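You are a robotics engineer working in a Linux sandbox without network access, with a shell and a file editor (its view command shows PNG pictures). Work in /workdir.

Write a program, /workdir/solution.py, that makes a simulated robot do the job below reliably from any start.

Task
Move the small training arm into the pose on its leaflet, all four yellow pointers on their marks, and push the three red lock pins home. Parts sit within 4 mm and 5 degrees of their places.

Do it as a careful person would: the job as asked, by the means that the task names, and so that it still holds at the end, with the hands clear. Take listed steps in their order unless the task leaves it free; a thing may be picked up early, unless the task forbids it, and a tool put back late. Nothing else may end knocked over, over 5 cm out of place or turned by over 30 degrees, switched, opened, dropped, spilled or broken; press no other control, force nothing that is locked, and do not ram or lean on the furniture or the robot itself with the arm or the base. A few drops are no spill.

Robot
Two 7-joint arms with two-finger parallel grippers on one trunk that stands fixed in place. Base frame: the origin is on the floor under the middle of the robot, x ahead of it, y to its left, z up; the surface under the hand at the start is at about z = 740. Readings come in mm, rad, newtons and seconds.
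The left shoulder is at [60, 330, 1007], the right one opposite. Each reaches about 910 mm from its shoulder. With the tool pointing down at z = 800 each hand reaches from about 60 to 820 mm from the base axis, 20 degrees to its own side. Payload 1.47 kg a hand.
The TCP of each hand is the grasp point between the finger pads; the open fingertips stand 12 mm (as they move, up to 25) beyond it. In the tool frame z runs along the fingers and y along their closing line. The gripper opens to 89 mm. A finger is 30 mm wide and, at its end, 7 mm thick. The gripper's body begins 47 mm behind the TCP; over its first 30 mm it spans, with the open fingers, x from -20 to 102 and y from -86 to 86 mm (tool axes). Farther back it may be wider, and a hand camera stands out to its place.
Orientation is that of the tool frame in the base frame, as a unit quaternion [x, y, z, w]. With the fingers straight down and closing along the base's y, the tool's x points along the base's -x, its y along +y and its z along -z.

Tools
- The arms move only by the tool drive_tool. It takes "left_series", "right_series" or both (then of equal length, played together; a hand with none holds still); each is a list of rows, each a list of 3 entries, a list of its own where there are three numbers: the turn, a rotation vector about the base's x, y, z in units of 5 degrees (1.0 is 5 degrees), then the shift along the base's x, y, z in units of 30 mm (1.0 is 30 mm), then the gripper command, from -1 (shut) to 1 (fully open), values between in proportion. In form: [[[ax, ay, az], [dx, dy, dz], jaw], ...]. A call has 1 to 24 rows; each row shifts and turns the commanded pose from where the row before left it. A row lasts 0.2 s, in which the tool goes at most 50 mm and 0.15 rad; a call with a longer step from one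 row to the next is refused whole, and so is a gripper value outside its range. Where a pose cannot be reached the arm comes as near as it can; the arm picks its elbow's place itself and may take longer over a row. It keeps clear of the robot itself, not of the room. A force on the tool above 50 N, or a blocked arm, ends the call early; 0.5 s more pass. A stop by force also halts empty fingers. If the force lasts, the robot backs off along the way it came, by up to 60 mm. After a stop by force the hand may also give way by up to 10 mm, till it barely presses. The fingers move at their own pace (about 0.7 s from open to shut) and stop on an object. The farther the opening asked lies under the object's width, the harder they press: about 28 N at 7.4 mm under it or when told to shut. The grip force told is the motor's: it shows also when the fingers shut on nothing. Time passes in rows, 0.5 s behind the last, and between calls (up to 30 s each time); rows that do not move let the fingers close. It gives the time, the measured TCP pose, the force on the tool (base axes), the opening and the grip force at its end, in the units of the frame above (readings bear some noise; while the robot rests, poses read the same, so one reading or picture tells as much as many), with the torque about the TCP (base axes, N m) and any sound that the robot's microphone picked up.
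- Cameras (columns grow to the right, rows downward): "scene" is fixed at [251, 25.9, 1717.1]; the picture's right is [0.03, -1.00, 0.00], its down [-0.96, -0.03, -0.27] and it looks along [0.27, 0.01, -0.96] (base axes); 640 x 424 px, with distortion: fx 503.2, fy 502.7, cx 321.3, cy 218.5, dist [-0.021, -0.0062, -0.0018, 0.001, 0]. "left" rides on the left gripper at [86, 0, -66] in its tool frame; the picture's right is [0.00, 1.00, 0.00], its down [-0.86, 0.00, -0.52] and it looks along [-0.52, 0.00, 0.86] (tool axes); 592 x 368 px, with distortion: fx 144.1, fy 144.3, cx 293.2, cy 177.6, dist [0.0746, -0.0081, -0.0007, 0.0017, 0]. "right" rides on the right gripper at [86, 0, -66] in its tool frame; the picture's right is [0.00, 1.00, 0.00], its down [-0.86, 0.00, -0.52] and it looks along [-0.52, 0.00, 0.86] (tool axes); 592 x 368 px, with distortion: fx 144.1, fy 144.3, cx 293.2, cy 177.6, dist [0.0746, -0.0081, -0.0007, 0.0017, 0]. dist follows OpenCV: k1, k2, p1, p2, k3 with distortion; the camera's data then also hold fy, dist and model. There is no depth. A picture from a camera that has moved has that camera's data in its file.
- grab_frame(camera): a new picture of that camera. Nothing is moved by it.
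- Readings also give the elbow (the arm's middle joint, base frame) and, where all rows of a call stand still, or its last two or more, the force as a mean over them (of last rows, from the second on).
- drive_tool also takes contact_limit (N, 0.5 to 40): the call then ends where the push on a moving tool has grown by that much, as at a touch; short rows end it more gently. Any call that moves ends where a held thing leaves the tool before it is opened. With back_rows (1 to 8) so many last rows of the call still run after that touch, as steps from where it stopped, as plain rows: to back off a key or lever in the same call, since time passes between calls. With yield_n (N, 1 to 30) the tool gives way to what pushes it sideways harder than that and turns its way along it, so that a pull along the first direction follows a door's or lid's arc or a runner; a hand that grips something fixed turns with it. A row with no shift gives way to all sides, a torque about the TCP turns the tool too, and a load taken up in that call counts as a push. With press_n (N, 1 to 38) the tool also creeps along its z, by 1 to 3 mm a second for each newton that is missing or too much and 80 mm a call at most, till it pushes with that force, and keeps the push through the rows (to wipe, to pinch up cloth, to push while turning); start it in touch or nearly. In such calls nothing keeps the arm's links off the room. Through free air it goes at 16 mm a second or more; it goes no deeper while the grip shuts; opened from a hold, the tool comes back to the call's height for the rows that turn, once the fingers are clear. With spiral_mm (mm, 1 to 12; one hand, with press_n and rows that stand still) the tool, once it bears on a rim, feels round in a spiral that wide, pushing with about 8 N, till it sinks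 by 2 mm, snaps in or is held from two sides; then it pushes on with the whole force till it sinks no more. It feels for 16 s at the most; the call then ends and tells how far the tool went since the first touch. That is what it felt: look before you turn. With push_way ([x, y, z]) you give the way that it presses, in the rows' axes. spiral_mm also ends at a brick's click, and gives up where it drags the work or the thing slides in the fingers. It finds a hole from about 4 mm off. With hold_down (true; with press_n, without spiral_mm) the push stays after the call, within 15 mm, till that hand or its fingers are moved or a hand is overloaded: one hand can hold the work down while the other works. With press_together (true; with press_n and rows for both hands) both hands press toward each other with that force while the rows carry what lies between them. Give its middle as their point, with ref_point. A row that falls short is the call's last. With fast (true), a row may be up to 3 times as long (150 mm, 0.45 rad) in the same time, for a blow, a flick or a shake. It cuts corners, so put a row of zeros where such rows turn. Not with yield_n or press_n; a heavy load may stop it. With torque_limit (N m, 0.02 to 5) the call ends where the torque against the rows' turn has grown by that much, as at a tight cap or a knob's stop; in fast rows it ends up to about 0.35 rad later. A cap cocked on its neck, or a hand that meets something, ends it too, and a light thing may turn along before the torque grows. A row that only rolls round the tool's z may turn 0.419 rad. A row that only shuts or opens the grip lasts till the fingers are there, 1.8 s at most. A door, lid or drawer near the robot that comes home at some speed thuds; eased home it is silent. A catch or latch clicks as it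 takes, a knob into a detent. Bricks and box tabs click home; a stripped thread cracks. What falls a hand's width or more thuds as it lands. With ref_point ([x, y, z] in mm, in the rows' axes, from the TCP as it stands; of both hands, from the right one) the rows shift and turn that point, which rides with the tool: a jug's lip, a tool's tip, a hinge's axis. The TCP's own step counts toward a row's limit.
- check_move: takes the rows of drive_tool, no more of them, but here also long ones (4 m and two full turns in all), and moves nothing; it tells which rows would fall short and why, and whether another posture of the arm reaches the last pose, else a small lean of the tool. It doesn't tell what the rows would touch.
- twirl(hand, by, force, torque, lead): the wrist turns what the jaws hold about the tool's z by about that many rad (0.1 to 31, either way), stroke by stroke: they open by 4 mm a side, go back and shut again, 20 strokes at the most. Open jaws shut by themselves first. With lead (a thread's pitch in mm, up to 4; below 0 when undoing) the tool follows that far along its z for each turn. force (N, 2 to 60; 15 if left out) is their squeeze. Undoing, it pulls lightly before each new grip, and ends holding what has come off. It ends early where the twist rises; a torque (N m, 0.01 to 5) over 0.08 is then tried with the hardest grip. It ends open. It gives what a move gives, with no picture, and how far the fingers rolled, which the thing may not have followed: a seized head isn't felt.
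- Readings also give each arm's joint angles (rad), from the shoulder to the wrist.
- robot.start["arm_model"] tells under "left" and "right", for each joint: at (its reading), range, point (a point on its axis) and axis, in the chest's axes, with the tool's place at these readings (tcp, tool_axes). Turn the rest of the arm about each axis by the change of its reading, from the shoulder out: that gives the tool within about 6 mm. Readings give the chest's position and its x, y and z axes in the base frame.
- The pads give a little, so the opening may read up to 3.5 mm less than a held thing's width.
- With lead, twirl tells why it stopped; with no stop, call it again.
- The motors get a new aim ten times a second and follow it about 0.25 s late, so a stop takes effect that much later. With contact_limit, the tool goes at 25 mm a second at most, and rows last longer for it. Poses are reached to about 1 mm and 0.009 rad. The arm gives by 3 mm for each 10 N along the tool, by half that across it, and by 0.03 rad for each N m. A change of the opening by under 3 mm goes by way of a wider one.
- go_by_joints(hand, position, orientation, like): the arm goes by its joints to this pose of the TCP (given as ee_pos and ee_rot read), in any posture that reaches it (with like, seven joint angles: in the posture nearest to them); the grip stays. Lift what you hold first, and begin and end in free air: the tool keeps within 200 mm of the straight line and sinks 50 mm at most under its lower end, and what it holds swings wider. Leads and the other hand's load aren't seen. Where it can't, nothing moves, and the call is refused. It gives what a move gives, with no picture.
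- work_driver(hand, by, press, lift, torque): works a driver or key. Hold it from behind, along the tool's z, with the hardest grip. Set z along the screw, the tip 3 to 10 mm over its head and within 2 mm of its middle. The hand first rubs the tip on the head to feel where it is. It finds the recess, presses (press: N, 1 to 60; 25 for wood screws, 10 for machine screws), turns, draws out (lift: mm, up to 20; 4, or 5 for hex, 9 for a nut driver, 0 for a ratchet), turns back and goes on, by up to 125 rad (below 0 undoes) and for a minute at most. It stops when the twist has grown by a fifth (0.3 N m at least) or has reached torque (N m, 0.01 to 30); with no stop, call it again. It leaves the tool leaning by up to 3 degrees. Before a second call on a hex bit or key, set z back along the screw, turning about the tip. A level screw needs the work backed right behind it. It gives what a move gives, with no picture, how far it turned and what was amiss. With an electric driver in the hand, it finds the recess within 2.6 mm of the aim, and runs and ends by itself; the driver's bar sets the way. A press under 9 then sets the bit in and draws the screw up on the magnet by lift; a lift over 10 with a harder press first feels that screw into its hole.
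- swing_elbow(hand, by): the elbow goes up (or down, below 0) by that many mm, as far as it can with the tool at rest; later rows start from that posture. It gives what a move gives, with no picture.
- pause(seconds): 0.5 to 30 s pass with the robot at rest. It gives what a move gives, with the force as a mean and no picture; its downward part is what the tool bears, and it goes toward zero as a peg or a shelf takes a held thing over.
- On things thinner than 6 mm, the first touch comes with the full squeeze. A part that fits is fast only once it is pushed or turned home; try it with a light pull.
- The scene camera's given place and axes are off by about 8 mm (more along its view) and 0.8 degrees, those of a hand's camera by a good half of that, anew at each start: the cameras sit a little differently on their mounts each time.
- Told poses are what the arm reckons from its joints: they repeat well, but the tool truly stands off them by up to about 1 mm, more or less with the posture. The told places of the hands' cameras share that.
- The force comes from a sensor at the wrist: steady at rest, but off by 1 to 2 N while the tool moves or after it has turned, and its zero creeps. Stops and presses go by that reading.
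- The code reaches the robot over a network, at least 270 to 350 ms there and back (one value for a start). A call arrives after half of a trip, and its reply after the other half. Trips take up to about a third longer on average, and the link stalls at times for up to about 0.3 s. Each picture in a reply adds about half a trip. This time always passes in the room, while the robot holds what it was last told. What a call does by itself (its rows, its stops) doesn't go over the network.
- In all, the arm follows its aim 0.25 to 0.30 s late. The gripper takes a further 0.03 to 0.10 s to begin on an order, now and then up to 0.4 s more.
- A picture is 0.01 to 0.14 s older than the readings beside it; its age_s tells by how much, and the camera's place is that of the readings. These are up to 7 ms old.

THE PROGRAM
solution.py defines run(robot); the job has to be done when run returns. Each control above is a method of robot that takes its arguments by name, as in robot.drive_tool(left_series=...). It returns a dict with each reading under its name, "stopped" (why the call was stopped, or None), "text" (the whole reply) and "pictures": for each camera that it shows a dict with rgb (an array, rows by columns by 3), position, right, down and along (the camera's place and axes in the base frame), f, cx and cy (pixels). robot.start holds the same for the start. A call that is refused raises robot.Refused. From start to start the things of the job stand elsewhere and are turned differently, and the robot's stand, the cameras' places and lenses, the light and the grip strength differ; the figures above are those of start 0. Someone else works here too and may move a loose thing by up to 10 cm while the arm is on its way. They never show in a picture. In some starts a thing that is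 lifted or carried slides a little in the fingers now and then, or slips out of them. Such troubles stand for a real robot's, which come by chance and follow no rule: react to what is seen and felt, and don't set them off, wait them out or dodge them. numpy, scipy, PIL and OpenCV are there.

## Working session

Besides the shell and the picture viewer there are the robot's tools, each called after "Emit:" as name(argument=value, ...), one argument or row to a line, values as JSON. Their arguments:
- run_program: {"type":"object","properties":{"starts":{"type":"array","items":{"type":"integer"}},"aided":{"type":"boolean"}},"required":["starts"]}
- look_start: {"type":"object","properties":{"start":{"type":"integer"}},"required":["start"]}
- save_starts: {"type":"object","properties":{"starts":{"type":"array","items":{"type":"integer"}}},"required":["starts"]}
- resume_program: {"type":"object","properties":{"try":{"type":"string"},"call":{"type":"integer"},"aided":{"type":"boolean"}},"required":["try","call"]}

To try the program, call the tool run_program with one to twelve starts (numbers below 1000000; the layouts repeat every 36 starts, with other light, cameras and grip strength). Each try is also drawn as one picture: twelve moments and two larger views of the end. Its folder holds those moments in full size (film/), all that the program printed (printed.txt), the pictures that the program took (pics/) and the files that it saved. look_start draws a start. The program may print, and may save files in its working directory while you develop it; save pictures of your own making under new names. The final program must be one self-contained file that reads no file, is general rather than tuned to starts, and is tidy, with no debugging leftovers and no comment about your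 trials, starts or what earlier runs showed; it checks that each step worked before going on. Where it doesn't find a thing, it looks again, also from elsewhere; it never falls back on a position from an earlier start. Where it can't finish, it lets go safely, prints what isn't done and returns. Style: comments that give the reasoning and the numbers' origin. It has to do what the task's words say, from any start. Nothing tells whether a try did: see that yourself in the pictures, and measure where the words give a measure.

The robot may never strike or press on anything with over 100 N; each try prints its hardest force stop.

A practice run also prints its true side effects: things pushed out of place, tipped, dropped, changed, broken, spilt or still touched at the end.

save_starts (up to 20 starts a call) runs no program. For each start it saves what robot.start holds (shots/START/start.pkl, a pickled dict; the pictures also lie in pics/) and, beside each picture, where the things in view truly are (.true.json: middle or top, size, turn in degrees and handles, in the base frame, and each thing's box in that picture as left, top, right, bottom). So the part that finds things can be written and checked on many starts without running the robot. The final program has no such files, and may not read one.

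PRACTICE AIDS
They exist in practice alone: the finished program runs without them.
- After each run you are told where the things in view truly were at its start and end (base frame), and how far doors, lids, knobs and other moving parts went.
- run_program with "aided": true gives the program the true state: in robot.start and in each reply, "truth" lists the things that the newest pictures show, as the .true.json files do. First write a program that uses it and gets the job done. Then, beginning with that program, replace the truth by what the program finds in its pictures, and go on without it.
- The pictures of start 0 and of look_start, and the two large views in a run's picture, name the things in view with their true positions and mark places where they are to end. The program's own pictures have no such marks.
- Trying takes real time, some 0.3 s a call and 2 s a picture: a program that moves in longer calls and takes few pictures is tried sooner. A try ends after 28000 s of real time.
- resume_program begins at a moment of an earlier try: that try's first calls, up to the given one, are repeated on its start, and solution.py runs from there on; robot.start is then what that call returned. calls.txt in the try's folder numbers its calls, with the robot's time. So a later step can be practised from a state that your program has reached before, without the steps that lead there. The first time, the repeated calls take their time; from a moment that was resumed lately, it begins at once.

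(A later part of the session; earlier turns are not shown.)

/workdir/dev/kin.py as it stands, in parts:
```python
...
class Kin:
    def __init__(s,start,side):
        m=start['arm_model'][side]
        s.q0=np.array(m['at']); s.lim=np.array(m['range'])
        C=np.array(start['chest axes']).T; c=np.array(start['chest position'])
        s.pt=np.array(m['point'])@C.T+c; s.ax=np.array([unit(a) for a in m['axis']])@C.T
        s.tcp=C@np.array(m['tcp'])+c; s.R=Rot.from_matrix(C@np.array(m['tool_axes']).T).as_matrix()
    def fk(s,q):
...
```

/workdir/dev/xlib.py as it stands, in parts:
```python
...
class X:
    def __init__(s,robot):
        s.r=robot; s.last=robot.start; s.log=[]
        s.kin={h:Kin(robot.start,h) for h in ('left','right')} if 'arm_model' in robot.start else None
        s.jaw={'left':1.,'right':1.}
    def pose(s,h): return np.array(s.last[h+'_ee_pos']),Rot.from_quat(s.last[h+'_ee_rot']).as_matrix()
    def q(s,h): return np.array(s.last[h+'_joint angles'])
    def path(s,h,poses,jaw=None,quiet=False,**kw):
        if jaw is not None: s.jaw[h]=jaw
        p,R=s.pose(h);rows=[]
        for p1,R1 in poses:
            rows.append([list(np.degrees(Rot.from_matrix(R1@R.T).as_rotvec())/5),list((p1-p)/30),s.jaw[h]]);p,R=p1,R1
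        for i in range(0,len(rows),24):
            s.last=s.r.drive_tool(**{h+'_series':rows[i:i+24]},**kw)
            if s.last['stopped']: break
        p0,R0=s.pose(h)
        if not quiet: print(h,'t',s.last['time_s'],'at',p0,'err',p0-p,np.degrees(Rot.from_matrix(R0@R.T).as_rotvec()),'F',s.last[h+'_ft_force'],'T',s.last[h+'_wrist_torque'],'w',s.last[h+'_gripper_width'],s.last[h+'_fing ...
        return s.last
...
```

View /workdir/pics/a.png

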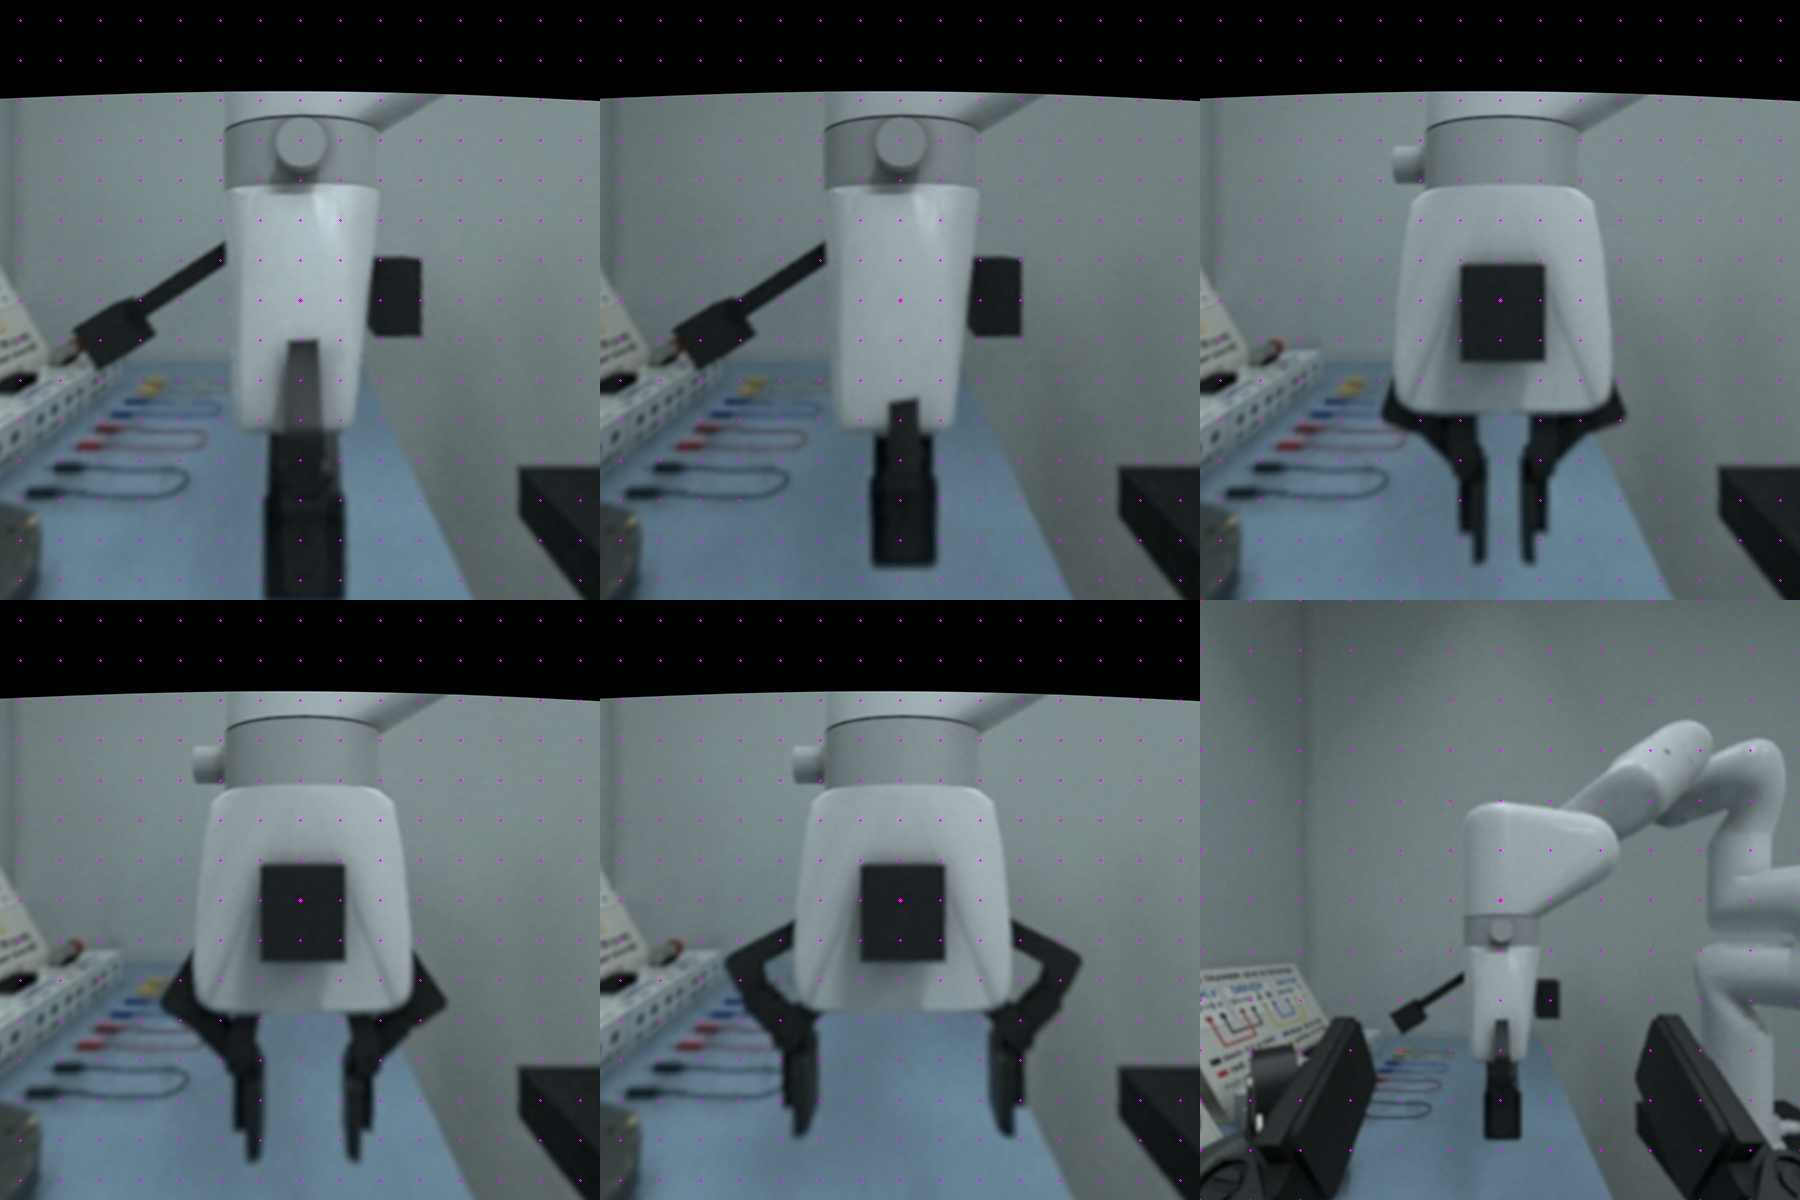

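```bash
cd /workdir; mkdir -p src; cat > src/a_geom.py <<'E'
import itertools

import cv2
import numpy as np
from scipy import ndimage
from scipy.optimize import least_squares
from scipy.spatial.transform import Rotation

TABLE = 740.0                       # height of the work surface, from the task
UP = np.array([0.0, 0.0, 1.0])


class Trouble(Exception):
    """A step did not work; the message says which."""


# ---------------------------------------------------------------- poses
# A pose is a 4 x 4 matrix in mm. Angles are in degrees unless said otherwise.

def unit(v):
    v = np.asarray(v, float)
    return v / np.maximum(np.linalg.norm(v, axis=-1, keepdims=True), 1e-12)


def shift(x=0.0, y=0.0, z=0.0):
    pose = np.eye(4)
    pose[:3, 3] = x, y, z
    return pose


def turn(x=0.0, y=0.0, z=0.0):
    """The pose that turns by this rotation vector."""
    pose = np.eye(4)
    pose[:3, :3] = cv2.Rodrigues(np.radians([x, y, z]))[0]
    return pose


def pose_from(origin, z, x):
    """The pose with this z axis whose x axis is nearest to the given one."""
    z = unit(z)
    x = unit(x - z * np.dot(z, x))
    pose = shift(*origin)
    pose[:3, :3] = np.column_stack([x, np.cross(z, x), z])
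    return pose


def heading(azimuth, dip=0.0):
    """The unit vector at this angle from the base's x, dipping below the level."""
    azimuth, dip = np.radians([azimuth, dip])
    return np.array([np.cos(azimuth) * np.cos(dip), np.sin(azimuth) * np.cos(dip), -np.sin(dip)])


def place(pose, points):
    return np.asarray(points, float) @ pose[:3, :3].T + pose[:3, 3]


def local(pose, points):
    return (np.asarray(points, float) - pose[:3, 3]) @ pose[:3, :3]


def step_between(a, b):
    """The shift and the rotation vector, in base axes, that take pose a to pose b."""
    spin = Rotation.from_matrix(b[:3, :3] @ a[:3, :3].T).as_rotvec(degrees=True)
    return b[:3, 3] - a[:3, 3], spin


def blend(a, b, count):
    """So many even steps along the straight way from a to b, without a."""
    way, spin = step_between(a, b)
    parts = np.arange(1, count + 1)[:, None] / count
    poses = np.tile(a, (count, 1, 1))
    poses[:, :3, :3] = Rotation.from_rotvec(parts * spin, degrees=True).as_matrix() @ a[:3, :3]
    poses[:, :3, 3] += parts * way
    return list(poses)


class Solid:
    """A box with edges along its z rounded outward by a radius: also a cylinder or a bar."""

    def __init__(self, pose, x, y, z, radius=0.0):
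        spans = np.array([x, y, z], float)
        self.pose = pose @ shift(*spans.mean(1))
        self.half = np.abs(spans[:, 1] - spans[:, 0]) / 2
        self.radius = radius

    def distance(self, points):
        x, y, z = np.moveaxis(np.abs(local(self.pose, points)) - self.half, -1, 0)
        flat = np.hypot(np.maximum(x, 0), np.maximum(y, 0)) + np.minimum(np.maximum(x, y), 0)
        flat = flat - self.radius
        return np.hypot(np.maximum(flat, 0), np.maximum(z, 0)) + np.minimum(np.maximum(flat, z), 0)


def distance_to(solids, points):
    nearest = np.full(np.shape(points)[:-1], np.inf)
    for solid in solids:
        nearest = np.minimum(nearest, solid.distance(points))
    return nearest


E
cat > src/b_model.py <<'E'
# ---------------------------------------------------------------- the training arm
BASE, TURNTABLE, HOUSING, UPPER_ARM, FOREARM, CLAW = range(6)
AXIS = (0, 0)
ARM_SOLIDS = [
    (BASE, (-65, 65), (-65, 65), (0, 10), 10),
    (BASE, AXIS, AXIS, (0, 40), 55),
    (BASE, AXIS, AXIS, (40, 49), 100),
    (TURNTABLE, AXIS, AXIS, (49, 54), 61),
    (TURNTABLE, (-56.6, -56.6), (-56.6, -56.6), (49, 61), 7),
    (HOUSING, AXIS, AXIS, (-16, 16), 35),
    (HOUSING, (-35, 35), (-39, 0), (-16, 16), 0),
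    (UPPER_ARM, (0, 115), AXIS, (-20, 20), 12),
    (UPPER_ARM, (0, 115), AXIS, (-26, 24), 7),
    (FOREARM, AXIS, AXIS, (-16, 16), 35),
    (FOREARM, (0, 100), AXIS, (-15, 15), 11),
    (CLAW, AXIS, AXIS, (-11, 11), 24),
    (CLAW, (20, 68), (-11, 11), (-12, 12), 0),
]


def link_frames(stand, angles):
    base = shift(stand[0], stand[1], TABLE + stand[2]) @ turn(z=stand[3])
    table = base @ turn(z=angles[0])
    housing = table @ pose_from([0, 0, 92], [1, 0, 0], [0, 1, 0])
    upper = housing @ turn(z=angles[1])
    fore = upper @ shift(115) @ turn(z=angles[2])
    claw = fore @ shift(100) @ turn(z=angles[3])
    return np.array([base, table, housing, upper, fore, claw])


def arm_solids(stand, angles):
    frames = link_frames(stand, angles)
    return [Solid(frames[link], *size) for link, *size in ARM_SOLIDS]


E
cat > src/d_robot.py <<'E'
# ---------------------------------------------------------------- the robot's arms

FULL_OPENING = 89.0                 # from the task
FINGERTIP = 25.5                    # beyond the TCP at openings up to 30 mm, felt on the table
LENS = np.array([86.0, 0.0, -66.0])  # the hand camera in the tool frame, from the task

# Balls (x, y, z, radius; tool frame) that cover the hand's outline as a camera sees it from the
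# side: gripper body, flange with its knob, last link, the box on the back, the camera's stalk.
HAND_BALLS = np.array([
    (0, 27, -72, 27), (0, -27, -72, 27), (0, 0, -72, 27), (0, 18, -105, 34), (0, -18, -105, 34),
    (0, 0, -140, 46), (0, 0, -177, 43), (0, -45, -166, 14), (0, 0, -215, 43), (0, 0, -255, 45),
    (-44, 0, -94, 21), (-44, 0, -110, 21), (60, 0, -110, 12), (94, 0, -84, 25)], float)


def finger_balls(opening):
    """Balls round the fingers' ends (the first eight), their knuckles and their levers."""
    side = opening / 2
    tip = np.interp(opening, [30, 55, FULL_OPENING], [FINGERTIP, 22.5, 12.5])
    ends = [(x, s * (side + out), tip - back, r) for out, back, r in ((3.5, 6, 6), (6, 22, 8))
            for x in (-9, 9) for s in (-1, 1)]
    levers = [(0, s * (side + out), tip - back, r)
              for out, back, r in ((10, 48, 16), (41, 75, 13)) for s in (-1, 1)]
    return np.array(ends + levers, float)


def rotations(axis, angles):
    cross = np.cross(np.eye(3), axis)
    angles = angles[:, None, None]
    return np.eye(3) + np.sin(angles) * cross + (1 - np.cos(angles)) * (cross @ cross)


class Limb:
    """Kinematics of one robot arm, for many postures (rows of 7 angles in rad) at once."""

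    def __init__(self, start, side):
        model = start["arm_model"][side]
        axes = np.array(start["chest axes"])
        chest = pose_from(start["chest position"], axes[2], axes[0])
        tool_axes = np.array(model["tool_axes"])
        self.known_at = np.array(model["at"])
        self.low, self.high = np.array(model["range"]).T
        self.points = place(chest, model["point"])
        self.axes = unit(model["axis"]) @ chest[:3, :3].T
        self.tool = chest @ pose_from(model["tcp"], tool_axes[2], tool_axes[0])
        # The rolling joints of the two arms count opposite ways.
        self.sense = np.where(np.arange(7) % 2, 1.0, np.sign(self.axes[0, 2]))

    def forward(self, q):
        """The tool's poses, and a point on each joint's axis with that axis."""
        count = len(q)
        spin, way = np.tile(np.eye(3), (count, 1, 1)), np.zeros((count, 3))
        points, axes = np.empty((2, count, 7, 3))
        for j in range(7):
            points[:, j] = spin @ self.points[j] + way
            axes[:, j] = spin @ self.axes[j]
            spin = spin @ rotations(self.axes[j], q[:, j] - self.known_at[j])
            way = points[:, j] - spin @ self.points[j]
        poses = np.tile(np.eye(4), (count, 1, 1))
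        poses[:, :3, :3], poses[:, :3, 3] = spin, way
        return poses @ self.tool, points, axes

    def toward(self, q, goals, rounds):
        """Postures for the goals by the least joint motion, which is how drive_tool picks them.

        Also gives what is left of the way, in mm, with 1 rad counted as 300 mm.
        """
        for done in range(rounds + 1):
            poses, points, axes = self.forward(q)
            spin = Rotation.from_matrix(goals[:, :3, :3] @ poses[:, :3, :3].transpose(0, 2, 1))
            error = np.hstack([(goals[:, :3, 3] - poses[:, :3, 3]) / 300, spin.as_rotvec()])
            if done == rounds:
                return q, 300 * np.linalg.norm(error, axis=1)
            slope = np.concatenate([np.cross(axes, poses[:, None, :3, 3] - points) / 300, axes], 2)
            square = slope.transpose(0, 2, 1) @ slope + 1e-3 * np.eye(6)
            change = (slope @ np.linalg.solve(square, error[..., None]))[..., 0]
            change /= np.maximum(1, np.abs(change).max(1, keepdims=True) / 0.4)
            q = np.clip(q + change, self.low, self.high)

    def seeds(self, goal):
        """Rough postures for a goal: the elbow up, the wrist straight or rolled either way."""
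        wrist = place(goal, [0, 0, -247]) - self.points[0]
        bearing = np.arctan2(wrist[1], wrist[0])
        wrists = [(0, 0.6, 0), (0, 0.6, 2), (0, 0.6, -2), (2, 1, -2), (-2, 1, 2)]
        return np.array([(bearing, 0.3, 0, 2.0, *w) for w in wrists]) * self.sense

    def slack(self, q):
        """How far (rad) the postures are from a joint's end, a stretched or a folded elbow."""
        ends = np.minimum(q - self.low, self.high - q).min(-1)
        # The arm is straight at 0.4 rad of the elbow; past 3.0 the wrist meets the shoulder.
        return np.minimum(ends, np.minimum(q[..., 3] - 0.5, 3.0 - q[..., 3]))

    def balls(self, q, opening):
        """Middles and radii of balls that cover the fingers, the hand and the arm."""
        poses, points, axes = self.forward(q)
        hand = np.vstack([finger_balls(opening), HAND_BALLS])
        middles = hand[:, :3] @ poses[:, :3, :3].transpose(0, 2, 1) + poses[:, None, :3, 3]
        elbow, wrist = points[:, 3], points[:, 5]
        back = axes[:, 4] * np.sign(np.sum(axes[:, 4] * (elbow - wrist), 1, keepdims=True))
        arm = [(wrist + 30 * axes[:, 5], 45), (wrist - 30 * axes[:, 5], 45),
               (wrist + 70 * back, 55), (wrist + 150 * back, 55),
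               ((wrist + 150 * back + elbow) / 2, 85), (elbow, 95)]
        middles = np.concatenate([middles, np.stack([m for m, _ in arm], 1)], 1)
        return middles, np.concatenate([hand[:, 3], [r for _, r in arm]])


class Hand:
    """One arm with its gripper: plans its ways, drives it and keeps its readings."""

    WAY_STEPS = 24                  # poses at which a way through free air is checked
    # A way may bow upward, or up and back toward the robot, to pass round things.
    BOWS = np.array([(0, 0, 0), (0, 0, 70), (-70, 0, 40), (-110, 0, 130)], float)

    def __init__(self, robot, side, readings):
        self.robot, self.side, self.readings = robot, side, readings
        self.limb = Limb(robot.start, side)
        self.aim = self.pose()      # rows count from the commanded pose, not the measured one
        self.opening = FULL_OPENING

    def reading(self, name):
        return np.array(self.readings[f"{self.side}_{name}"])

    def pose(self):
        pose = shift(*self.reading("ee_pos"))
        pose[:3, :3] = Rotation.from_quat(self.reading("ee_rot")).as_matrix()
        return pose

    def posture(self):
        return self.reading("joint angles")

    def as_solids(self):
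        middles, radii = self.limb.balls(self.posture()[None], self.opening)
        return [Solid(shift(*m), AXIS, AXIS, (-r - 30, r + 30), r + 30)
                for m, r in zip(middles[0], radii) if r > 15]

    def drive(self, poses, **options):
        """One row for each pose. Gives why the robot stopped, or None."""
        jaw = 2 * self.opening / FULL_OPENING - 1
        for first in range(0, len(poses), 24):
            rows, aim = [], self.aim
            for pose in poses[first:first + 24]:
                way, spin = step_between(aim, pose)
                rows.append([(spin / 5).tolist(), (way / 30).tolist(), jaw])
                aim = pose
            reply = self.robot.drive_tool(**{f"{self.side}_series": rows}, **options)
            self.readings.update(reply)
            way, spin = step_between(aim, self.pose())
            stopped = reply["stopped"]
            if not stopped and "press_n" not in options and (
                    np.linalg.norm(way) > 8 or np.linalg.norm(spin) > 4):
                stopped = "the arm fell short"
            self.aim = self.pose() if stopped or "press_n" in options else aim
            if stopped:
                return stopped
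        return None

    def move(self, *poses, mm=40.0, degrees=7.5, **options):
        """Straight from pose to pose, in rows of at most so many mm and degrees."""
        fine, lengths = [self.aim], [0.0]
        for pose in poses:
            way, spin = step_between(fine[-1], pose)
            length = max(np.linalg.norm(way) / mm, np.linalg.norm(spin) / degrees, 1e-6)
            count = int(np.ceil(10 * length))
            fine += blend(fine[-1], pose, count)
            lengths += [length / count] * count
        covered = np.cumsum(lengths)
        marks = np.linspace(0, covered[-1], int(np.ceil(covered[-1])) + 1)[1:]
        return self.drive([fine[np.abs(covered - mark).argmin()] for mark in marks], **options)

    def grip(self, opening):
        """Sets the fingers and gives the opening that they reach."""
        self.opening = opening
        self.drive([self.aim])
        return float(self.reading("gripper_width"))

    def clearance(self, q, solids, opening, first_ball=0):
        """The least gap between the solids and the arm, for postures q[..., 7]."""
        middles, radii = self.limb.balls(q.reshape(-1, 7), opening)
        gaps = distance_to(solids, middles[:, first_ball:]) - radii[first_ball:]
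        # The arm's own column, 130 mm thick, counts for all but the balls at the elbow.
        column = Solid(shift(*self.limb.points[0]), AXIS, AXIS, (-270, 60), 75)
        own = column.distance(middles[:, :-3]) - radii[:-3]
        return np.minimum(gaps.min(1), own.min(1)).reshape(q.shape[:-1])

    def rehearse(self, q, paths):
        """The postures along paths[n, step] from q[n], and the least slack on each path."""
        postures, slack = [], np.full(len(q), np.inf)
        # An arm that starts near an end may stay as near to it while it gets away.
        credit = np.maximum(0, 0.25 - self.limb.slack(q))
        for step in range(paths.shape[1]):
            before = q
            q, miss = self.limb.toward(q, paths[:, step], 2)
            smooth = (miss < 3) & (np.abs(q - before).max(1) < 0.6)
            slack = np.minimum(slack, np.where(smooth, self.limb.slack(q) + credit, -1))
            credit = credit * 0.8
            postures.append(q)
        return np.stack(postures, 1), slack

    def ways_to(self, goal):
        """Ways to try: straight, or as the joints would go to each posture that fits the goal."""
        q = self.posture()
        seeds = np.vstack([q, self.limb.seeds(goal)])
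        ends, miss = self.limb.toward(seeds, np.tile(goal, (len(seeds), 1, 1)), 16)
        parts = np.arange(1, self.WAY_STEPS + 1)[:, None] / self.WAY_STEPS
        ways, taken = [], []
        for end in ends[miss < 1]:
            if all(np.abs(end - other).max() > 0.7 for other in taken):
                taken.append(end)
                ways.append(self.limb.forward(q + parts * (end - q))[0])
        if not ways:
            return np.empty((0, self.WAY_STEPS, 4, 4))
        ways = np.array(ways + [blend(self.aim, goal, self.WAY_STEPS)])
        ways[:, -1] = goal
        bowed = np.repeat(ways[None], len(self.BOWS), 0)
        bowed[..., :3, 3] += self.BOWS[:, None, None] * np.sin(np.pi * parts)
        return bowed.reshape(-1, self.WAY_STEPS, 4, 4)

    def plan(self, work, solids, work_solids=None, opening=None):
        """A clear way to work[0] after which the arm can go through all the poses of work.

        During the work the fingers' ends may touch things; the rest of the arm keeps off
        work_solids. Gives None where there is no such way.
        """
        opening = self.opening if opening is None else opening
        ways = self.ways_to(work[0])
        if not len(ways):
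            return None
        start = np.tile(self.posture(), (len(ways), 1))
        steps = [pose for a, b in zip(work, work[1:]) for pose in blend(a, b, 2)] or work
        paths = np.concatenate([ways, np.tile(steps, (len(ways), 1, 1, 1))], 1)
        postures, slack = self.rehearse(start, paths)
        able = slack > 0.15
        if not able.any():
            return None
        ways, postures, slack = ways[able], postures[able], slack[able]
        gaps = self.clearance(postures[:, :self.WAY_STEPS], solids, opening)
        work_gap = self.clearance(postures[:, self.WAY_STEPS:],
                                  solids if work_solids is None else work_solids, opening, 8).min(1)
        # 20 mm of air on the way, less only where its two ends themselves have less.
        count = np.arange(self.WAY_STEPS)
        gap_now = self.clearance(start[0], solids, opening)
        needed = np.minimum(20, np.minimum(gap_now - 2 + count, gaps[:, -1:] - 2 + count[::-1]))
        clear = (gaps >= needed).all(1) & (gaps[:, -1] > 3) & (work_gap > 3)
        if not clear.any():
            return None
        travel = np.abs(np.diff(postures, axis=1)).max(2).sum(1)
        elbow = self.limb.forward(postures[:, -1])[1][:, 3, 2]
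        cost = (travel + 15 * np.maximum(0, 0.55 - slack) + 0.15 * np.maximum(0, 25 - work_gap)
                - elbow / 100)
        return list(ways[np.where(clear, cost, np.inf).argmin()])


E
cat > dev/sim.py <<'E'
import sys,pickle,time
exec(''.join(open('/workdir/src/'+f).read() for f in ['a_geom.py','b_model.py','d_robot.py']))
np.set_printoptions(precision=2,suppress=True,linewidth=200)
class Fake:
    def __init__(s,n):
        s.start=pickle.load(open(f'/workdir/shots/{n}/start.pkl','rb'));s.st=dict(s.start)
        s.l={h:Limb(s.start,h) for h in('left','right')}
        s.aim={h:s.l[h].forward(np.array([s.start[h+'_joint angles']]))[0][0] for h in s.l}
    def drive_tool(s,**kw):
        for h in s.l:
            q=np.array([s.st[h+'_joint angles']])
            for r in kw.get(h+'_series',[]):
                assert np.linalg.norm(r[0])*5<8.59 and np.linalg.norm(r[1])*30<50
                a=s.aim[h];b=turn(*np.array(r[0])*5)@a;b[:3,3]=a[:3,3]+np.array(r[1])*30;s.aim[h]=b
                q,m=s.l[h].toward(q,b[None],3)
            P=s.l[h].forward(q)[0][0]
            s.st.update({h+'_joint angles':q[0],h+'_ee_pos':P[:3,3],h+'_ee_rot':Rotation.from_matrix(P[:3,:3]).as_quat()})
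        return dict(s.st)
TB=Solid(np.eye(4),(-500,2000),(-2000,2000),(0,TABLE))
def hold(stand,ang,link,side,lean,back=0):
    F=link_frames(stand,ang)[link]
    return F@shift({3:57.5,4:56,5:42}[link],0,-5)@turn(y=lean)@turn(z=0 if side>0 else 180)@shift(z=-12-back)
E
cat > dev/t1.py <<'E'
from sim import *
for X in (575,625,675,725,775):
  for Y in (-415,-365,-265,-165,-65,-15):
    r=Fake(0);h=Hand(r,'right',dict(r.start));h.opening=45
    stand=[X,Y,0,0];ang=np.array([40,43,-96,45.]);t=time.time()
    w=h.plan([pose_from([380,-300,1060],-UP,heading(20))],[TB]);h.move(*w)
    out=[]
    for j,links,goal in [(0,[4],0),(1,[3,4],80),(2,[4],-50),(3,[5],-55),(2,[4],-51),(1,[3],81),(0,[5,4],1)]:
        ok=[]
        for link,lean,side in itertools.product(links,(0,-15,15),(-1,1)):
            A=[ang+np.eye(4)[j]*(goal-ang[j])*f for f in np.linspace(0,1,8)]
            work=[hold(stand,ang,link,side,lean,55)]+[hold(stand,a,link,side,lean) for a in A]+[hold(stand,A[-1],link,side,lean,55)]
            S=arm_solids(stand,ang)
            w=h.plan(work,S+[TB],S[:4]+[TB])
            if w is not None: ok=(link,lean,side);h.move(*w);h.move(*work[1:]);break
        out.append(ok);ang[j]=goal
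    print(X,Y,out,h.posture(),'%.1f'%(time.time()-t))
E
cd dev; python3 t1.py
```

```text
575 -415 [[], [], [], (5, -15, -1), [], [], []] [ 0.62 -0.1  -0.09  2.85 -2.36  1.4  -2.28] 5.0
575 -365 [[], (4, -15, -1), (4, -15, -1), (5, -15, -1), (4, -15, -1), [], (5, -15, -1)] [ 0.79 -0.04 -0.11  2.78 -2.23  1.43 -2.31] 3.6
575 -265 [[], (3, -15, -1), (4, 0, -1), (5, 0, -1), (4, 0, -1), (3, -15, -1), (5, 0, 1)] [ 0.84 -0.11 -0.1   2.72 -2.35  1.18  0.75] 2.3
575 -165 [[], (3, 0, 1), (4, 0, 1), (5, 0, -1), (4, 0, -1), (3, 0, 1), (5, 0, -1)] [ 0.15  0.14  0.81  2.48 -2.17  1.32 -2.53] 2.3
575 -65 [[], (3, 0, 1), (4, 0, -1), (5, 0, -1), (4, 0, -1), (3, 0, 1), (5, 0, -1)] [ 0.54  0.37  0.58  2.19 -2.09  1.42 -2.66] 2.1
575 -15 [[], (3, 0, 1), (4, 0, -1), (5, 0, -1), (4, 0, -1), (3, 0, 1), (5, 0, -1)] [ 0.72  0.47  0.46  2.02 -2.05  1.43 -2.71] 2.0
625 -415 [[], [], (4, -15, -1), (5, -15, -1), (4, -15, -1), [], (5, -15, -1)] [ 0.49  0.01 -0.06  2.71 -2.48  1.35 -2.25] 3.4
625 -365 [(4, 15, -1), (3, -15, 1), (4, -15, 1), (5, 0, -1), (4, 0, 1), (3, -15, -1), (5, 0, 1)] [ 1.62  1.32 -1.34  2.76  0.26 -1.17 -0.79] 3.1
625 -265 [[], (3, -15, -1), (4, 0, -1), (5, 0, -1), (4, 0, -1), (3, -15, -1), (5, 0, -1)] [ 0.39  0.01  0.24  2.58 -2.45  1.12 -2.35] 2.5
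625 -165 [[], (3, 0, 1), (4, 0, -1), (5, 0, -1), (4, 0, -1), (3, 0, 1), (5, 0, -1)] [ 0.52  0.19  0.32  2.36 -2.25  1.21 -2.5 ] 2.4
625 -65 [(4, 15, 1), (3, -15, 1), (4, 0, 1), (5, 0, -1), (4, 0, -1), (3, -15, -1), (5, 0, -1)] [ 1.92  0.76 -1.14  2.03 -1.78  0.67 -2.41] 2.8
625 -15 [[], (3, 0, 1), (4, 0, -1), (5, 0, -1), (4, 0, -1), (3, 0, 1), (5, 0, -1)] [ 0.77  0.51  0.31  1.92 -2.08  1.31 -2.71] 1.8
675 -415 [[], (3, -15, -1), (4, 15, -1), (5, 0, 1), (4, 0, -1), (3, -15, -1), (5, 0, 1)] [ 0.28  0.52 -0.11  2.54  0.17 -1.47 -1.97] 1.9
675 -365 [(4, 15, -1), (3, -15, 1), (4, 0, 1), (5, 0, -1), (4, 0, -1), (3, -15, 1), (5, 0, -1)] [ 0.64  0.55 -0.33  2.5   0.35 -1.41  1.25] 1.7
675 -265 [[], (3, -15, -1), (4, 0, -1), (5, 0, -1), (4, 0, -1), (3, -15, -1), (5, 0, -1)] [ 0.43  0.12  0.12  2.43 -2.53  1.07 -2.35] 1.4
675 -165 [[], (3, 0, 1), (4, 0, -1), (5, 0, -1), (4, 0, -1), (3, 0, 1), (5, 0, -1)] [ 0.6   0.28  0.15  2.22 -2.32  1.13 -2.49] 1.4
675 -65 [[], (3, 0, 1), (4, 0, -1), (5, 0, -1), (4, 0, -1), (3, 0, 1), (5, 0, -1)] [ 0.73  0.47  0.17  1.95 -2.17  1.18 -2.64] 1.3
675 -15 [(4, 15, 1), (3, 0, 1), (4, 0, -1), (5, 0, -1), (4, 0, -1), (3, 0, 1), (5, 0, -1)] [ 1.36  0.64 -0.52  1.76 -1.9   0.92 -2.6 ] 1.4
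725 -415 [(4, 15, 1), (3, 0, 1), (4, 0, -1), (5, 0, -1), (4, 0, -1), (3, 0, 1), (5, 0, -1)] [-0.83  1.21  1.25  2.34 -0.01 -1.43  0.04] 1.3
725 -365 [[], (3, -15, 1), (4, 0, -1), (5, 0, -1), (4, 0, -1), (3, 0, 1), (5, 0, -1)] [-0.57  1.01  1.07  2.28  0.13 -1.49  0.28] 1.4
725 -265 [(4, 15, -1), (3, 0, 1), (4, 0, -1), (5, 0, -1), (4, 0, -1), (3, 0, 1), (5, 0, -1)] [ 0.63  0.67 -0.09  2.15  0.58 -1.27  1.01] 1.3
725 -165 [(4, 15, -1), (3, -15, -1), (4, 0, -1), (5, 0, -1), (4, 0, -1), (3, 0, 1), (5, 0, -1)] [ 1.18  0.87 -0.52  1.91  0.91 -1.    1.06] 1.4
725 -65 [[], (3, 0, 1), (4, 0, -1), (5, 0, -1), (4, 0, -1), (3, 0, 1), (5, 0, -1)] [ 0.86  0.56 -0.06  1.79 -2.17  1.02 -2.61] 1.4
725 -15 [[], (3, 0, 1), (4, 0, -1), (5, 0, -1), (4, 0, -1), (3, 0, 1), (5, 0, -1)] [ 0.93  0.67 -0.08  1.62 -2.07  1.02 -2.7 ] 1.4
775 -415 [(4, 15, 1), (3, 0, 1), (4, 0, -1), (5, 0, -1), (4, 0, -1), (3, 0, 1), (5, 0, -1)] [-0.76  1.22  1.23  2.16 -0.01 -1.32  0.05] 1.3
775 -365 [[], (3, -15, 1), (4, 0, -1), (5, 0, -1), (4, 0, -1), (3, 0, 1), (5, 0, -1)] [-0.04  0.72  0.37  2.12  0.23 -1.3   0.82] 1.4
775 -265 [[], (3, -15, -1), (4, 0, -1), (5, 0, -1), (4, 0, -1), (3, 0, 1), (5, 0, -1)] [ 0.34  0.77  0.2   1.95  0.5  -1.25  0.8 ] 1.3
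775 -165 [[], (3, 0, 1), (4, 0, -1), (5, 0, -1), (4, 0, -1), (3, 0, 1), (5, 0, -1)] [ 0.75  0.5  -0.17  1.88 -2.38  0.91 -2.44] 1.8
775 -65 [[], (3, 0, 1), (4, 0, -1), (5, 0, -1), (4, 0, -1), (3, 0, 1), (5, 0, -1)] [ 1.    0.7  -0.35  1.6  -2.1   0.83 -2.57] 2.3
775 -15 [[], (3, 0, 1), (4, 0, -1), (5, 0, -1), (4, 0, -1), (3, 0, 1), (5, 0, -1)] [ 0.98  0.8  -0.28  1.43 -2.    0.85 -2.7 ] 2.2
```

```bash
cd /workdir; cat > dev/push.py <<'E'
def tool_turn(azimuth,dip,roll=0):
    return pose_from([0,0,0],heading(azimuth,dip),heading(azimuth,dip-90))@turn(z=roll)
def view_pose(target,az,dip,dist,off=20,roll=0):
    "off: angle of the target from the optical axis, away from the fingers"
    P=tool_turn(az,dip,roll);ray=np.array([np.sin(np.radians(off-31)),0,np.cos(np.radians(off-31))])
    return shift(*target)@P@shift(*-(LENS+dist*ray))
SHUT=np.array([(x,y*(7 if z>10 else 13),z) for z in np.arange(25,-15,-1.5) for x,y in [(x,y) for x in np.linspace(-15,15,7) for y in(-1,1)]+[(-15,0),(15,0)]])
SPOTS=[(CLAW,34,11,12),(UPPER_ARM,60,12,20),(FOREARM,58,11,15),(CLAW,46,10,12)]
class Push:
    def __init__(s,stand,ang,j,goal,tool):
        s.stand,s.ang,s.j,s.tool=stand,np.array(ang),j,tool
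        s.link,X,s.hw,s.hd=SPOTS[j];s.sign=np.sign(goal-ang[j])
        s.way=np.array([0,0,-s.sign] if j==0 else [0,s.sign,0])
        F=s.frame((goal+ang[j])/2)
        ends=SHUT[:16]@tool[:3,:3].T@F[:3,:3];k=(ends@s.way).argmax();s.corner=SHUT[k]
        s.spot=np.array([X,0,0] if j==0 else [X+ends[k,0]-ends[:,0].mean(),0,9-s.hd])
    def frame(s,a):
        A=s.ang.copy();A[s.j]=a;return link_frames(s.stand,A)[s.link]
    def pose(s,a,gap=0):
        F=s.frame(a);bar=Solid(F,(0,115),(-s.hw,s.hw),(-s.hd,s.hd));way=F[:3,:3]@s.way
        P=shift(*place(F,s.spot-60*s.way))@s.tool@shift(*-s.corner)
        for i in range(8): P=shift(*way*bar.distance(place(P,SHUT)).min())@P
        return shift(*-gap*way)@P
    def work(s,goal):
        a=s.ang[s.j];n=int(abs(goal-a)/8)+2
        return [s.pose(a,7)@shift(z=-45),s.pose(a,7)]+[s.pose(t) for t in np.linspace(a,goal,n)]+[s.pose(goal,6),s.pose(goal,6)@shift(z=-45)]
TOOLS=[[(az,dip,roll) for dip in(45,55) for roll in (110,80,50,0) for az in (25,40)]]+[[(az,dip,roll) for dip in(25,35) for roll in (120,90,60,0) for az in (15,30)]]*3
E
cat > dev/t1.py <<'E'
from sim import *
exec(open('push.py').read())
for X in (575,625,675,725,775):
  for Y in (-415,-365,-215,-65,-15):
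    r=Fake(0);h=Hand(r,'right',dict(r.start));h.opening=0
    stand=[X,Y,0,0];ang=np.array([40,43,-96,45.]);t=time.time()
    w=h.plan([pose_from([380,-300,1060],-UP,heading(20))],[TB]);h.move(*w)
    out=[]
    for j,goal in [(0,0),(1,80),(2,-50),(3,-55),(2,-51),(1,79),(0,1)]:
        ok=[]
        for tl in TOOLS[j]:
            work=Push(stand,ang,j,goal,tool_turn(*tl)).work(goal)
            S=arm_solids(stand,ang)
            w=h.plan(work,S+[TB],S[:4]+[TB])
            if w is not None: ok=tl;h.move(*w);h.move(*work[1:]);break
        out.append(ok);ang[j]=goal
        if j==1:qq=h.posture()
    print(X,Y,out,qq,'%.1f'%(time.time()-t))
E
cd dev; python3 t1.py
cat > e5.py <<'E'
import pickle
np.set_printoptions(precision=2,suppress=True,linewidth=200)
def truth(r):
    n={t['name']:t for t in r['truth']}
    return [n[k]['now'] if k in n else None for k in ['training arm turntable','blue upper arm','green forearm','orange claw']]
def run(robot):
    h=Hand(robot,'right',dict(robot.start));log=[]
    TB=Solid(np.eye(4),(-500,2000),(-2000,2000),(0,TABLE))
    def snap(c='right'):
        r=robot.grab_frame(camera=c);r['pose']=h.pose();r['opening']=h.opening;log.append((c,r));return r
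    def say(n): print(n,h.readings['time_s'],h.posture(),h.reading('ft_force'),h.pose()[:3,3]-h.aim[:3,3],truth(h.readings),h.readings['stopped'])
    stand=[625,-165,0,0];ang=np.array([40,43,-96,45.])
    h.grip(0)
    for j,goal in [(0,0),(1,80),(2,-50),(3,-55)]:
        for tl in TOOLS[j]:
            P=Push(stand,ang,j,goal,tool_turn(*tl));aim=goal-P.sign*[2,4,4,8][j];work=P.work(aim)
            S=arm_solids(stand,ang)
            w=h.plan(work,S+[TB],S[:4]+[TB])
            if w is not None: break
        print(tl,h.move(*w));say('pre');h.move(work[1],contact_limit=5);say('in');snap()
        n=len(work)//2
        h.move(*work[2:n],mm=6);say('half')
        h.move(*work[n:-2],mm=6);say('short')
        for i in range(6):
            ang=np.array(truth(snap()));e=goal-ang[j]
            if e*P.sign<.3: break
            aim+=e*.9;h.move(P.pose(aim),mm=2);say('trim')
        h.move(P.pose(aim,6),mm=4);h.move(work[-1]);say('out');ang=np.array(truth(snap()))
    h.grip(89)
    for a in [([605,-60,995],25,25,150,15,90),([605,-60,995],25,20,105,25,100),([605,-120,950],25,35,190,15,110),([605,-145,945],20,25,120,25,120),([605,-160,860],20,35,130,15,110),([605,-160,880],45,25,170,30,0),([605,-140,900],5,45,170,15,130),([580,-200,800],20,65,150,25,0),([570,-222,795],45,70,125,25,0)]:
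        w=h.plan([view_pose(*a)],arm_solids(stand,ang)+[TB])
        if w is None: print('no',a);continue
        h.move(*w);say('view');snap()
    snap('scene')
    pickle.dump(log,open('log.pkl','wb'))
E
cd ..; cat src/a_geom.py src/b_model.py src/d_robot.py dev/push.py dev/e5.py > solution.py
```

```text
575 -415 [[], (15, 25, 120), (15, 25, 120), (15, 25, 120), (15, 25, 120), (15, 25, 120), (25, 55, 110)] [ 0.87 -0.59 -1.26  2.57  2.01  0.24 -0.7 ] 3.2
575 -365 [[], (15, 25, 120), (15, 25, 120), (30, 25, 120), (15, 25, 120), (15, 25, 120), (25, 55, 110)] [ 0.71 -0.42 -1.    2.64  2.23  0.36 -0.72] 3.6
575 -215 [(40, 45, 110), (30, 25, 120), (30, 25, 120), (15, 25, 120), (15, 25, 120), (30, 25, 120), (25, 55, 110)] [ 1.56 -1.24 -1.41  2.83  0.62 -0.69  0.41] 2.7
575 -65 [(25, 45, 110), (15, 25, 120), (15, 25, 120), (15, 25, 120), (15, 25, 120), (15, 25, 120), (25, 55, 110)] [ 0.78 -0.1  -0.27  2.53 -2.6   0.48 -1.46] 2.3
575 -15 [(25, 45, 110), (15, 25, 120), (15, 25, 120), (15, 25, 120), (15, 25, 120), (15, 25, 120), (25, 55, 110)] [ 0.83 -0.02 -0.2   2.45 -2.42  0.51 -1.55] 2.2
625 -415 [(25, 45, 110), (15, 25, 120), (15, 25, 120), (15, 25, 120), (15, 25, 120), (15, 25, 120), (25, 55, 110)] [ 1.26 -1.16 -1.47  2.62  0.67 -0.44  0.31] 2.1
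625 -365 [(25, 45, 110), (15, 25, 120), (15, 25, 120), (15, 25, 120), (15, 25, 120), (15, 25, 120), (25, 55, 110)] [ 0.2  -0.09 -0.47  2.53  2.2   0.57 -0.47] 2.2
625 -215 [(40, 45, 110), (30, 25, 120), (30, 25, 120), (15, 25, 120), (15, 25, 120), (15, 25, 120), (25, 55, 110)] [ 0.3   0.21 -0.29  2.75 -0.3  -0.96  2.22] 2.6
625 -65 [(25, 45, 110), (15, 25, 120), (15, 25, 120), (15, 25, 120), (15, 25, 120), (15, 25, 120), (25, 55, 50)] [ 0.45  0.29  0.16  2.58  0.43 -0.9   1.92] 2.6
625 -15 [(25, 45, 110), (15, 25, 120), (15, 25, 120), (15, 25, 120), (15, 25, 120), (15, 25, 120), (25, 55, 50)] [ 0.75  0.35 -0.01  2.46  0.59 -0.85  1.9 ] 1.7
675 -415 [(25, 45, 110), (15, 25, 120), (15, 25, 120), (15, 25, 120), (15, 25, 120), (15, 25, 120), (25, 55, 110)] [ 0.53  0.16 -0.91  2.34  2.08  0.74 -0.29] 1.3
675 -365 [(25, 45, 110), (15, 25, 120), (15, 25, 120), (15, 25, 120), (15, 25, 120), (15, 25, 120), (25, 55, 110)] [ 1.88 -0.14 -2.09  2.34  2.23  0.48 -0.53] 1.7
675 -215 [(25, 45, 110), (15, 25, 120), (15, 25, 120), (15, 25, 120), (15, 25, 120), (15, 25, 120), (25, 55, 110)] [ 0.11  0.3  -0.11  2.57 -0.32 -0.88  2.22] 2.2
675 -65 [(25, 45, 110), (15, 25, 120), (15, 25, 120), (15, 25, 120), (15, 25, 120), (15, 25, 120), (40, 55, 50)] [ 0.8   0.39 -0.32  2.44  0.23 -0.78  2.14] 2.8
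675 -15 [(25, 45, 110), (15, 25, 120), (15, 25, 120), (15, 25, 120), (15, 25, 120), (15, 25, 120), (25, 55, 50)] [ 0.76  0.43 -0.12  2.33  0.48 -0.76  1.95] 2.5
725 -415 [(25, 45, 110), (15, 25, 120), (15, 25, 120), (15, 25, 120), (15, 25, 120), (15, 25, 120), (25, 55, 110)] [ 0.3   0.29 -0.65  2.17  2.09  0.72 -0.23] 2.3
725 -365 [(25, 45, 110), (15, 25, 120), (15, 25, 120), (15, 25, 120), (15, 25, 120), (15, 25, 120), (25, 55, 110)] [ 0.4   0.24 -0.63  2.21  2.21  0.63 -0.3 ] 2.3
725 -215 [(25, 45, 110), (15, 25, 120), (15, 25, 120), (15, 25, 120), (15, 25, 120), (15, 25, 120), (40, 55, 50)] [-0.42  0.43  0.49  2.41 -0.17 -0.76  1.94] 2.7
725 -65 [(25, 45, 110), (15, 25, 120), (15, 25, 120), (15, 25, 120), (15, 25, 120), (15, 25, 120), (25, 55, 110)] [ 0.47  0.46 -0.02  2.27  0.25 -0.73  1.99] 2.3
725 -15 [(25, 45, 110), (15, 25, 120), (15, 25, 120), (15, 25, 120), (15, 25, 120), (15, 25, 120), (25, 55, 110)] [ 0.85  0.54 -0.34  2.18  0.31 -0.66  2.13] 2.2
775 -415 [(25, 45, 110), (15, 25, 120), (15, 25, 120), (15, 25, 120), (15, 25, 120), (15, 25, 120), (25, 55, 110)] [ 0.18  0.41 -0.51  1.99  2.08  0.69 -0.16] 2.2
775 -365 [(25, 45, 110), (15, 25, 120), (15, 25, 120), (15, 25, 120), (15, 25, 120), (15, 25, 120), (25, 55, 110)] [ 0.26  0.37 -0.48  2.02  2.19  0.6  -0.22] 2.1
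775 -215 [(25, 45, 110), (15, 25, 120), (15, 25, 120), (15, 25, 120), (15, 25, 120), (15, 25, 120), (25, 55, 110)] [-0.65  0.65  0.85  2.23  0.09 -0.66  1.52] 1.3
775 -65 [(25, 45, 110), (15, 25, 120), (15, 25, 120), (15, 25, 120), (15, 25, 120), (15, 25, 120), []] [ 0.26  0.57  0.19  2.07  0.3  -0.66  1.82] 1.5
775 -15 [(25, 45, 110), (15, 25, 120), (15, 25, 120), (15, 25, 120), (15, 25, 120), (15, 25, 120), []] [ 0.72  0.62 -0.27  2.    0.26 -0.58  2.12] 1.3
```

Emit:
run_program(
  starts=[0],
  aided=true,
)

```text
start 0: the program ran to its end; ended at 163 s after 84 calls; force stops 0; side effects: none; picture: runs/008_start0/film.png
truly, at the start (base frame, mm): lock pin middle [672.0, 47.0, 748.0], turned 81.0 degrees; lock pin middle [492.0, 135.0, 748.0], turned -33.0 degrees; lock pin middle [667.0, -32.0, 748.0], turned 7.0 degrees; green forearm middle [567.0, -96.0, 903.0], turned to -96.0 degrees (shut -105.0, open 20.0); blue upper arm middle [598.0, -132.0, 871.0], turned to 43.0 degrees (shut 30.0, open 120.0); orange claw middle [526.0, -47.0, 829.0], turned to 45.0 degrees (shut -80.0, open 80.0); training arm turntable middle [625.0, -166.0, 819.0], turned to 40.0 degrees (shut -60.0, open 60.0); brass thumb nut middle [455.0, 385.0, 748.0], turned 90.0 degrees; black lead middle [525.0, -380.0, 743.0]; blue gear motor middle [555.0, 385.0, 751.0], turned -90.0 degrees; brass thumb nut middle [449.0, 445.0, 748.0], turned 90.0 degrees; black plug middle [622.0, -353.0, 746.0], turned -90.0 degrees; rover wheel middle [556.0, 465.0, 771.0], turned -180.0 degrees; radio module middle [665.0, 360.0, 760.0], turned -88.0 degrees; brass thumb nut middle [455.0, 505.0, 748.0], turned 90.0 degrees; black plug middle [622.0, -407.0,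 746.0], turned -90.0 degrees
truly, at the end (base frame, mm): lock pin middle [672.0, 47.0, 748.0], turned 81.0 degrees; lock pin middle [492.0, 135.0, 748.0], turned -33.0 degrees; lock pin middle [667.0, -32.0, 748.0], turned 7.0 degrees; black lead middle [525.0, -380.0, 743.0]; black plug middle [622.0, -353.0, 746.0], turned -90.0 degrees; blue upper arm middle [623.0, -193.0, 882.0], turned to 120.0 degrees (shut 30.0, open 120.0); training arm turntable middle [624.0, -166.0, 819.0], turned to -4.8 degrees (shut -60.0, open 60.0); green forearm middle [621.0, -213.0, 934.0], turned to -105.0 degrees (shut -105.0, open 20.0); black plug middle [622.0, -407.0, 746.0], turned -90.0 degrees; red lead middle [525.0, -490.0, 743.0]; red plug middle [622.0, -463.0, 746.0], turned -90.0 degrees; orange claw middle [629.0, -117.0, 963.0], turned to 18.3 degrees (shut -80.0, open 80.0); red plug middle [622.0, -517.0, 746.0], turned -90.0 degrees; brass thumb nut middle [455.0, 385.0, 748.0], turned 90.0 degrees; blue gear motor middle [555.0, 385.0, 751.0], turned -90.0 degrees; brass thumb nut middle [449.0, 445.0, 748.0], turned 90.0 degrees
truly, parts that move: green forearm turns from -105 (shut) to 20 (open) degrees: -96 at the start, -105 to -50.3 on the way, -105 at the end; blue upper arm turns from 30 (shut) to 120 (open) degrees: 43 at the start, 42.9 to 120 on the way, 120 at the end; orange claw turns from -80 (shut) to 80 (open) degrees: 45 at the start, -14.5 to 45 on the way, 18.3 at the end; training arm turntable turns from -60 (shut) to 60 (open) degrees: 40 at the start, -6 to 40 on the way, -4.8 at the end
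0, -50.4, 44.7] None
out 64.7 [ 2.43 -0.35 -2.02  2.6   0.02 -0.73  1.74] [ 0.2 -0.5  0.2] [-1.29 -0.35 -0.96] [-6.0, 82.0, -50.3, 44.7] None
(15, 25, 120) None
pre 76.8 [ 1.87  0.84 -1.96  2.29 -1.19 -0.73 -2.48] [ 2.8 -4.5  4.1] [-0.72 -0.1  -0.49] [-6.0, 82.0, -50.3, 44.7] None
in 79.6 [ 1.7   0.83 -1.78  2.19 -1.08 -0.71 -2.52] [-0.2  0.  -0.1] [-0.91  0.04 -0.27] [-6.0, 82.0, -50.3, 44.7] None
half 82.6 [ 1.71  0.84 -1.71  2.11 -1.1  -0.61 -2.44] [ 0.  -0.1  0.2] [-0.09  0.   -0.85] [-6.0, 82.0, -50.4, 11.0] None
short 84.7 [ 1.69  0.94 -1.65  2.12 -0.98 -0.63 -2.46] [0.2 0.  0.5] [-0.75 -1.25 -1.02] [-6.0, 81.9, -60.5, -3.8] None
trim 88.7 [ 1.67  1.02 -1.63  2.17 -0.86 -0.7  -2.5 ] [1.7 5.3 2.5] [-0.91  3.53  0.5 ] [-5.6, 85.3, -74.3, -3.6] None
trim 91.9 [ 1.66  1.07 -1.61  2.2  -0.8  -0.74 -2.52] [-0.9  5.3  1.7] [-1.19  3.75  0.21] [-5.5, 89.2, -86.7, -3.1] None
trim 96.7 [ 1.62  1.11 -1.62  2.27 -0.74 -0.84 -2.57] [0.3 5.3 2.6] [-0.84  3.83  1.09] [-5.4, 105.1, -105.0, -2.4] None
trim 102.1 [ 1.59  1.09 -1.67  2.32 -0.77 -0.94 -2.62] [ 0.6 11.2  6. ] [0. 0. 0.] [-4.9, 120.0, -105.0, -14.5] None
trim 107.5 [ 1.62  0.99 -1.76  2.29 -0.94 -0.86 -2.57] [ 0.2  0.1 -0.3] [0. 0. 0.] [-4.8, 120.0, -105.0, 18.3] None
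trim 116.8 [ 1.69  0.89 -1.77  2.1  -1.15 -0.68 -2.37] [0.1 0.2 0. ] [0.91 1.57 0.05] [-4.8, 120.0, -105.0, 18.3] None
out 119.8 [ 1.84  0.95 -1.82  2.2  -1.13 -0.66 -2.34] [0.6 0.5 0.2] [ 0.68  1.03 -0.42] [-4.8, 120.0, -105.0, 18.3] None
no ([605, -60, 995], 25, 25, 150, 15, 90)
view 123.9 [ 1.81  1.3  -1.81  2.35 -0.76 -1.04 -2.78] [0.2 0.2 0.5] [0.81 0.21 0.12] [-4.8, 120.0, -105.0, 18.3] None
view 127.8 [ 1.73  1.   -2.    2.41 -1.27 -1.16 -2.71] [-0.2  0.8  0.4] [0.97 0.65 0.58] [-4.8, 120.0, -105.0, 18.3] None
view 131.7 [ 1.73  1.13 -1.8   2.46 -0.85 -1.05 -2.6 ] [-0.1  0.3  0.5] [0.5  1.25 0.17] [-4.8, 120.0, -105.0, 18.3] None
view 134.5 [ 1.56  1.2  -1.61  2.46 -0.83 -1.14 -2.81] [0.  1.  0.6] [ 0.36  1.56 -0.38] [-4.8, 120.0, -105.0, 18.3] None
view 143.3 [ 0.22  0.69 -0.56  2.49 -1.07 -1.41  0.22] [-4.7  2.2 -3.9] [ 0.45  0.75 -0.19] [-4.8, 120.0, -105.0, 18.3] None
view 151.3 [ 0.99 -0.12 -0.59  2.35 -1.17  0.3  -2.68] [-1.2  0.9 -0.6] [1.21 0.78 0.03] [-4.8, 120.0, -105.0, 18.3] None
view 159.7 [ 0.77 -0.07 -0.54  2.7   0.2   0.07 -0.31] [-3.2 -0.1 -4.6] [ 0.52  0.92 -0.27] [-4.8, 120.0, -105.0, 18.3] None
view 162.0 [ 0.85  0.1  -0.77  2.48  0.78  0.42 -1.4 ] [-2.8  0.1 -4.5] [0.67 1.17 0.25] [-4.8, 120.0, -105.0, 18.3] None
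```

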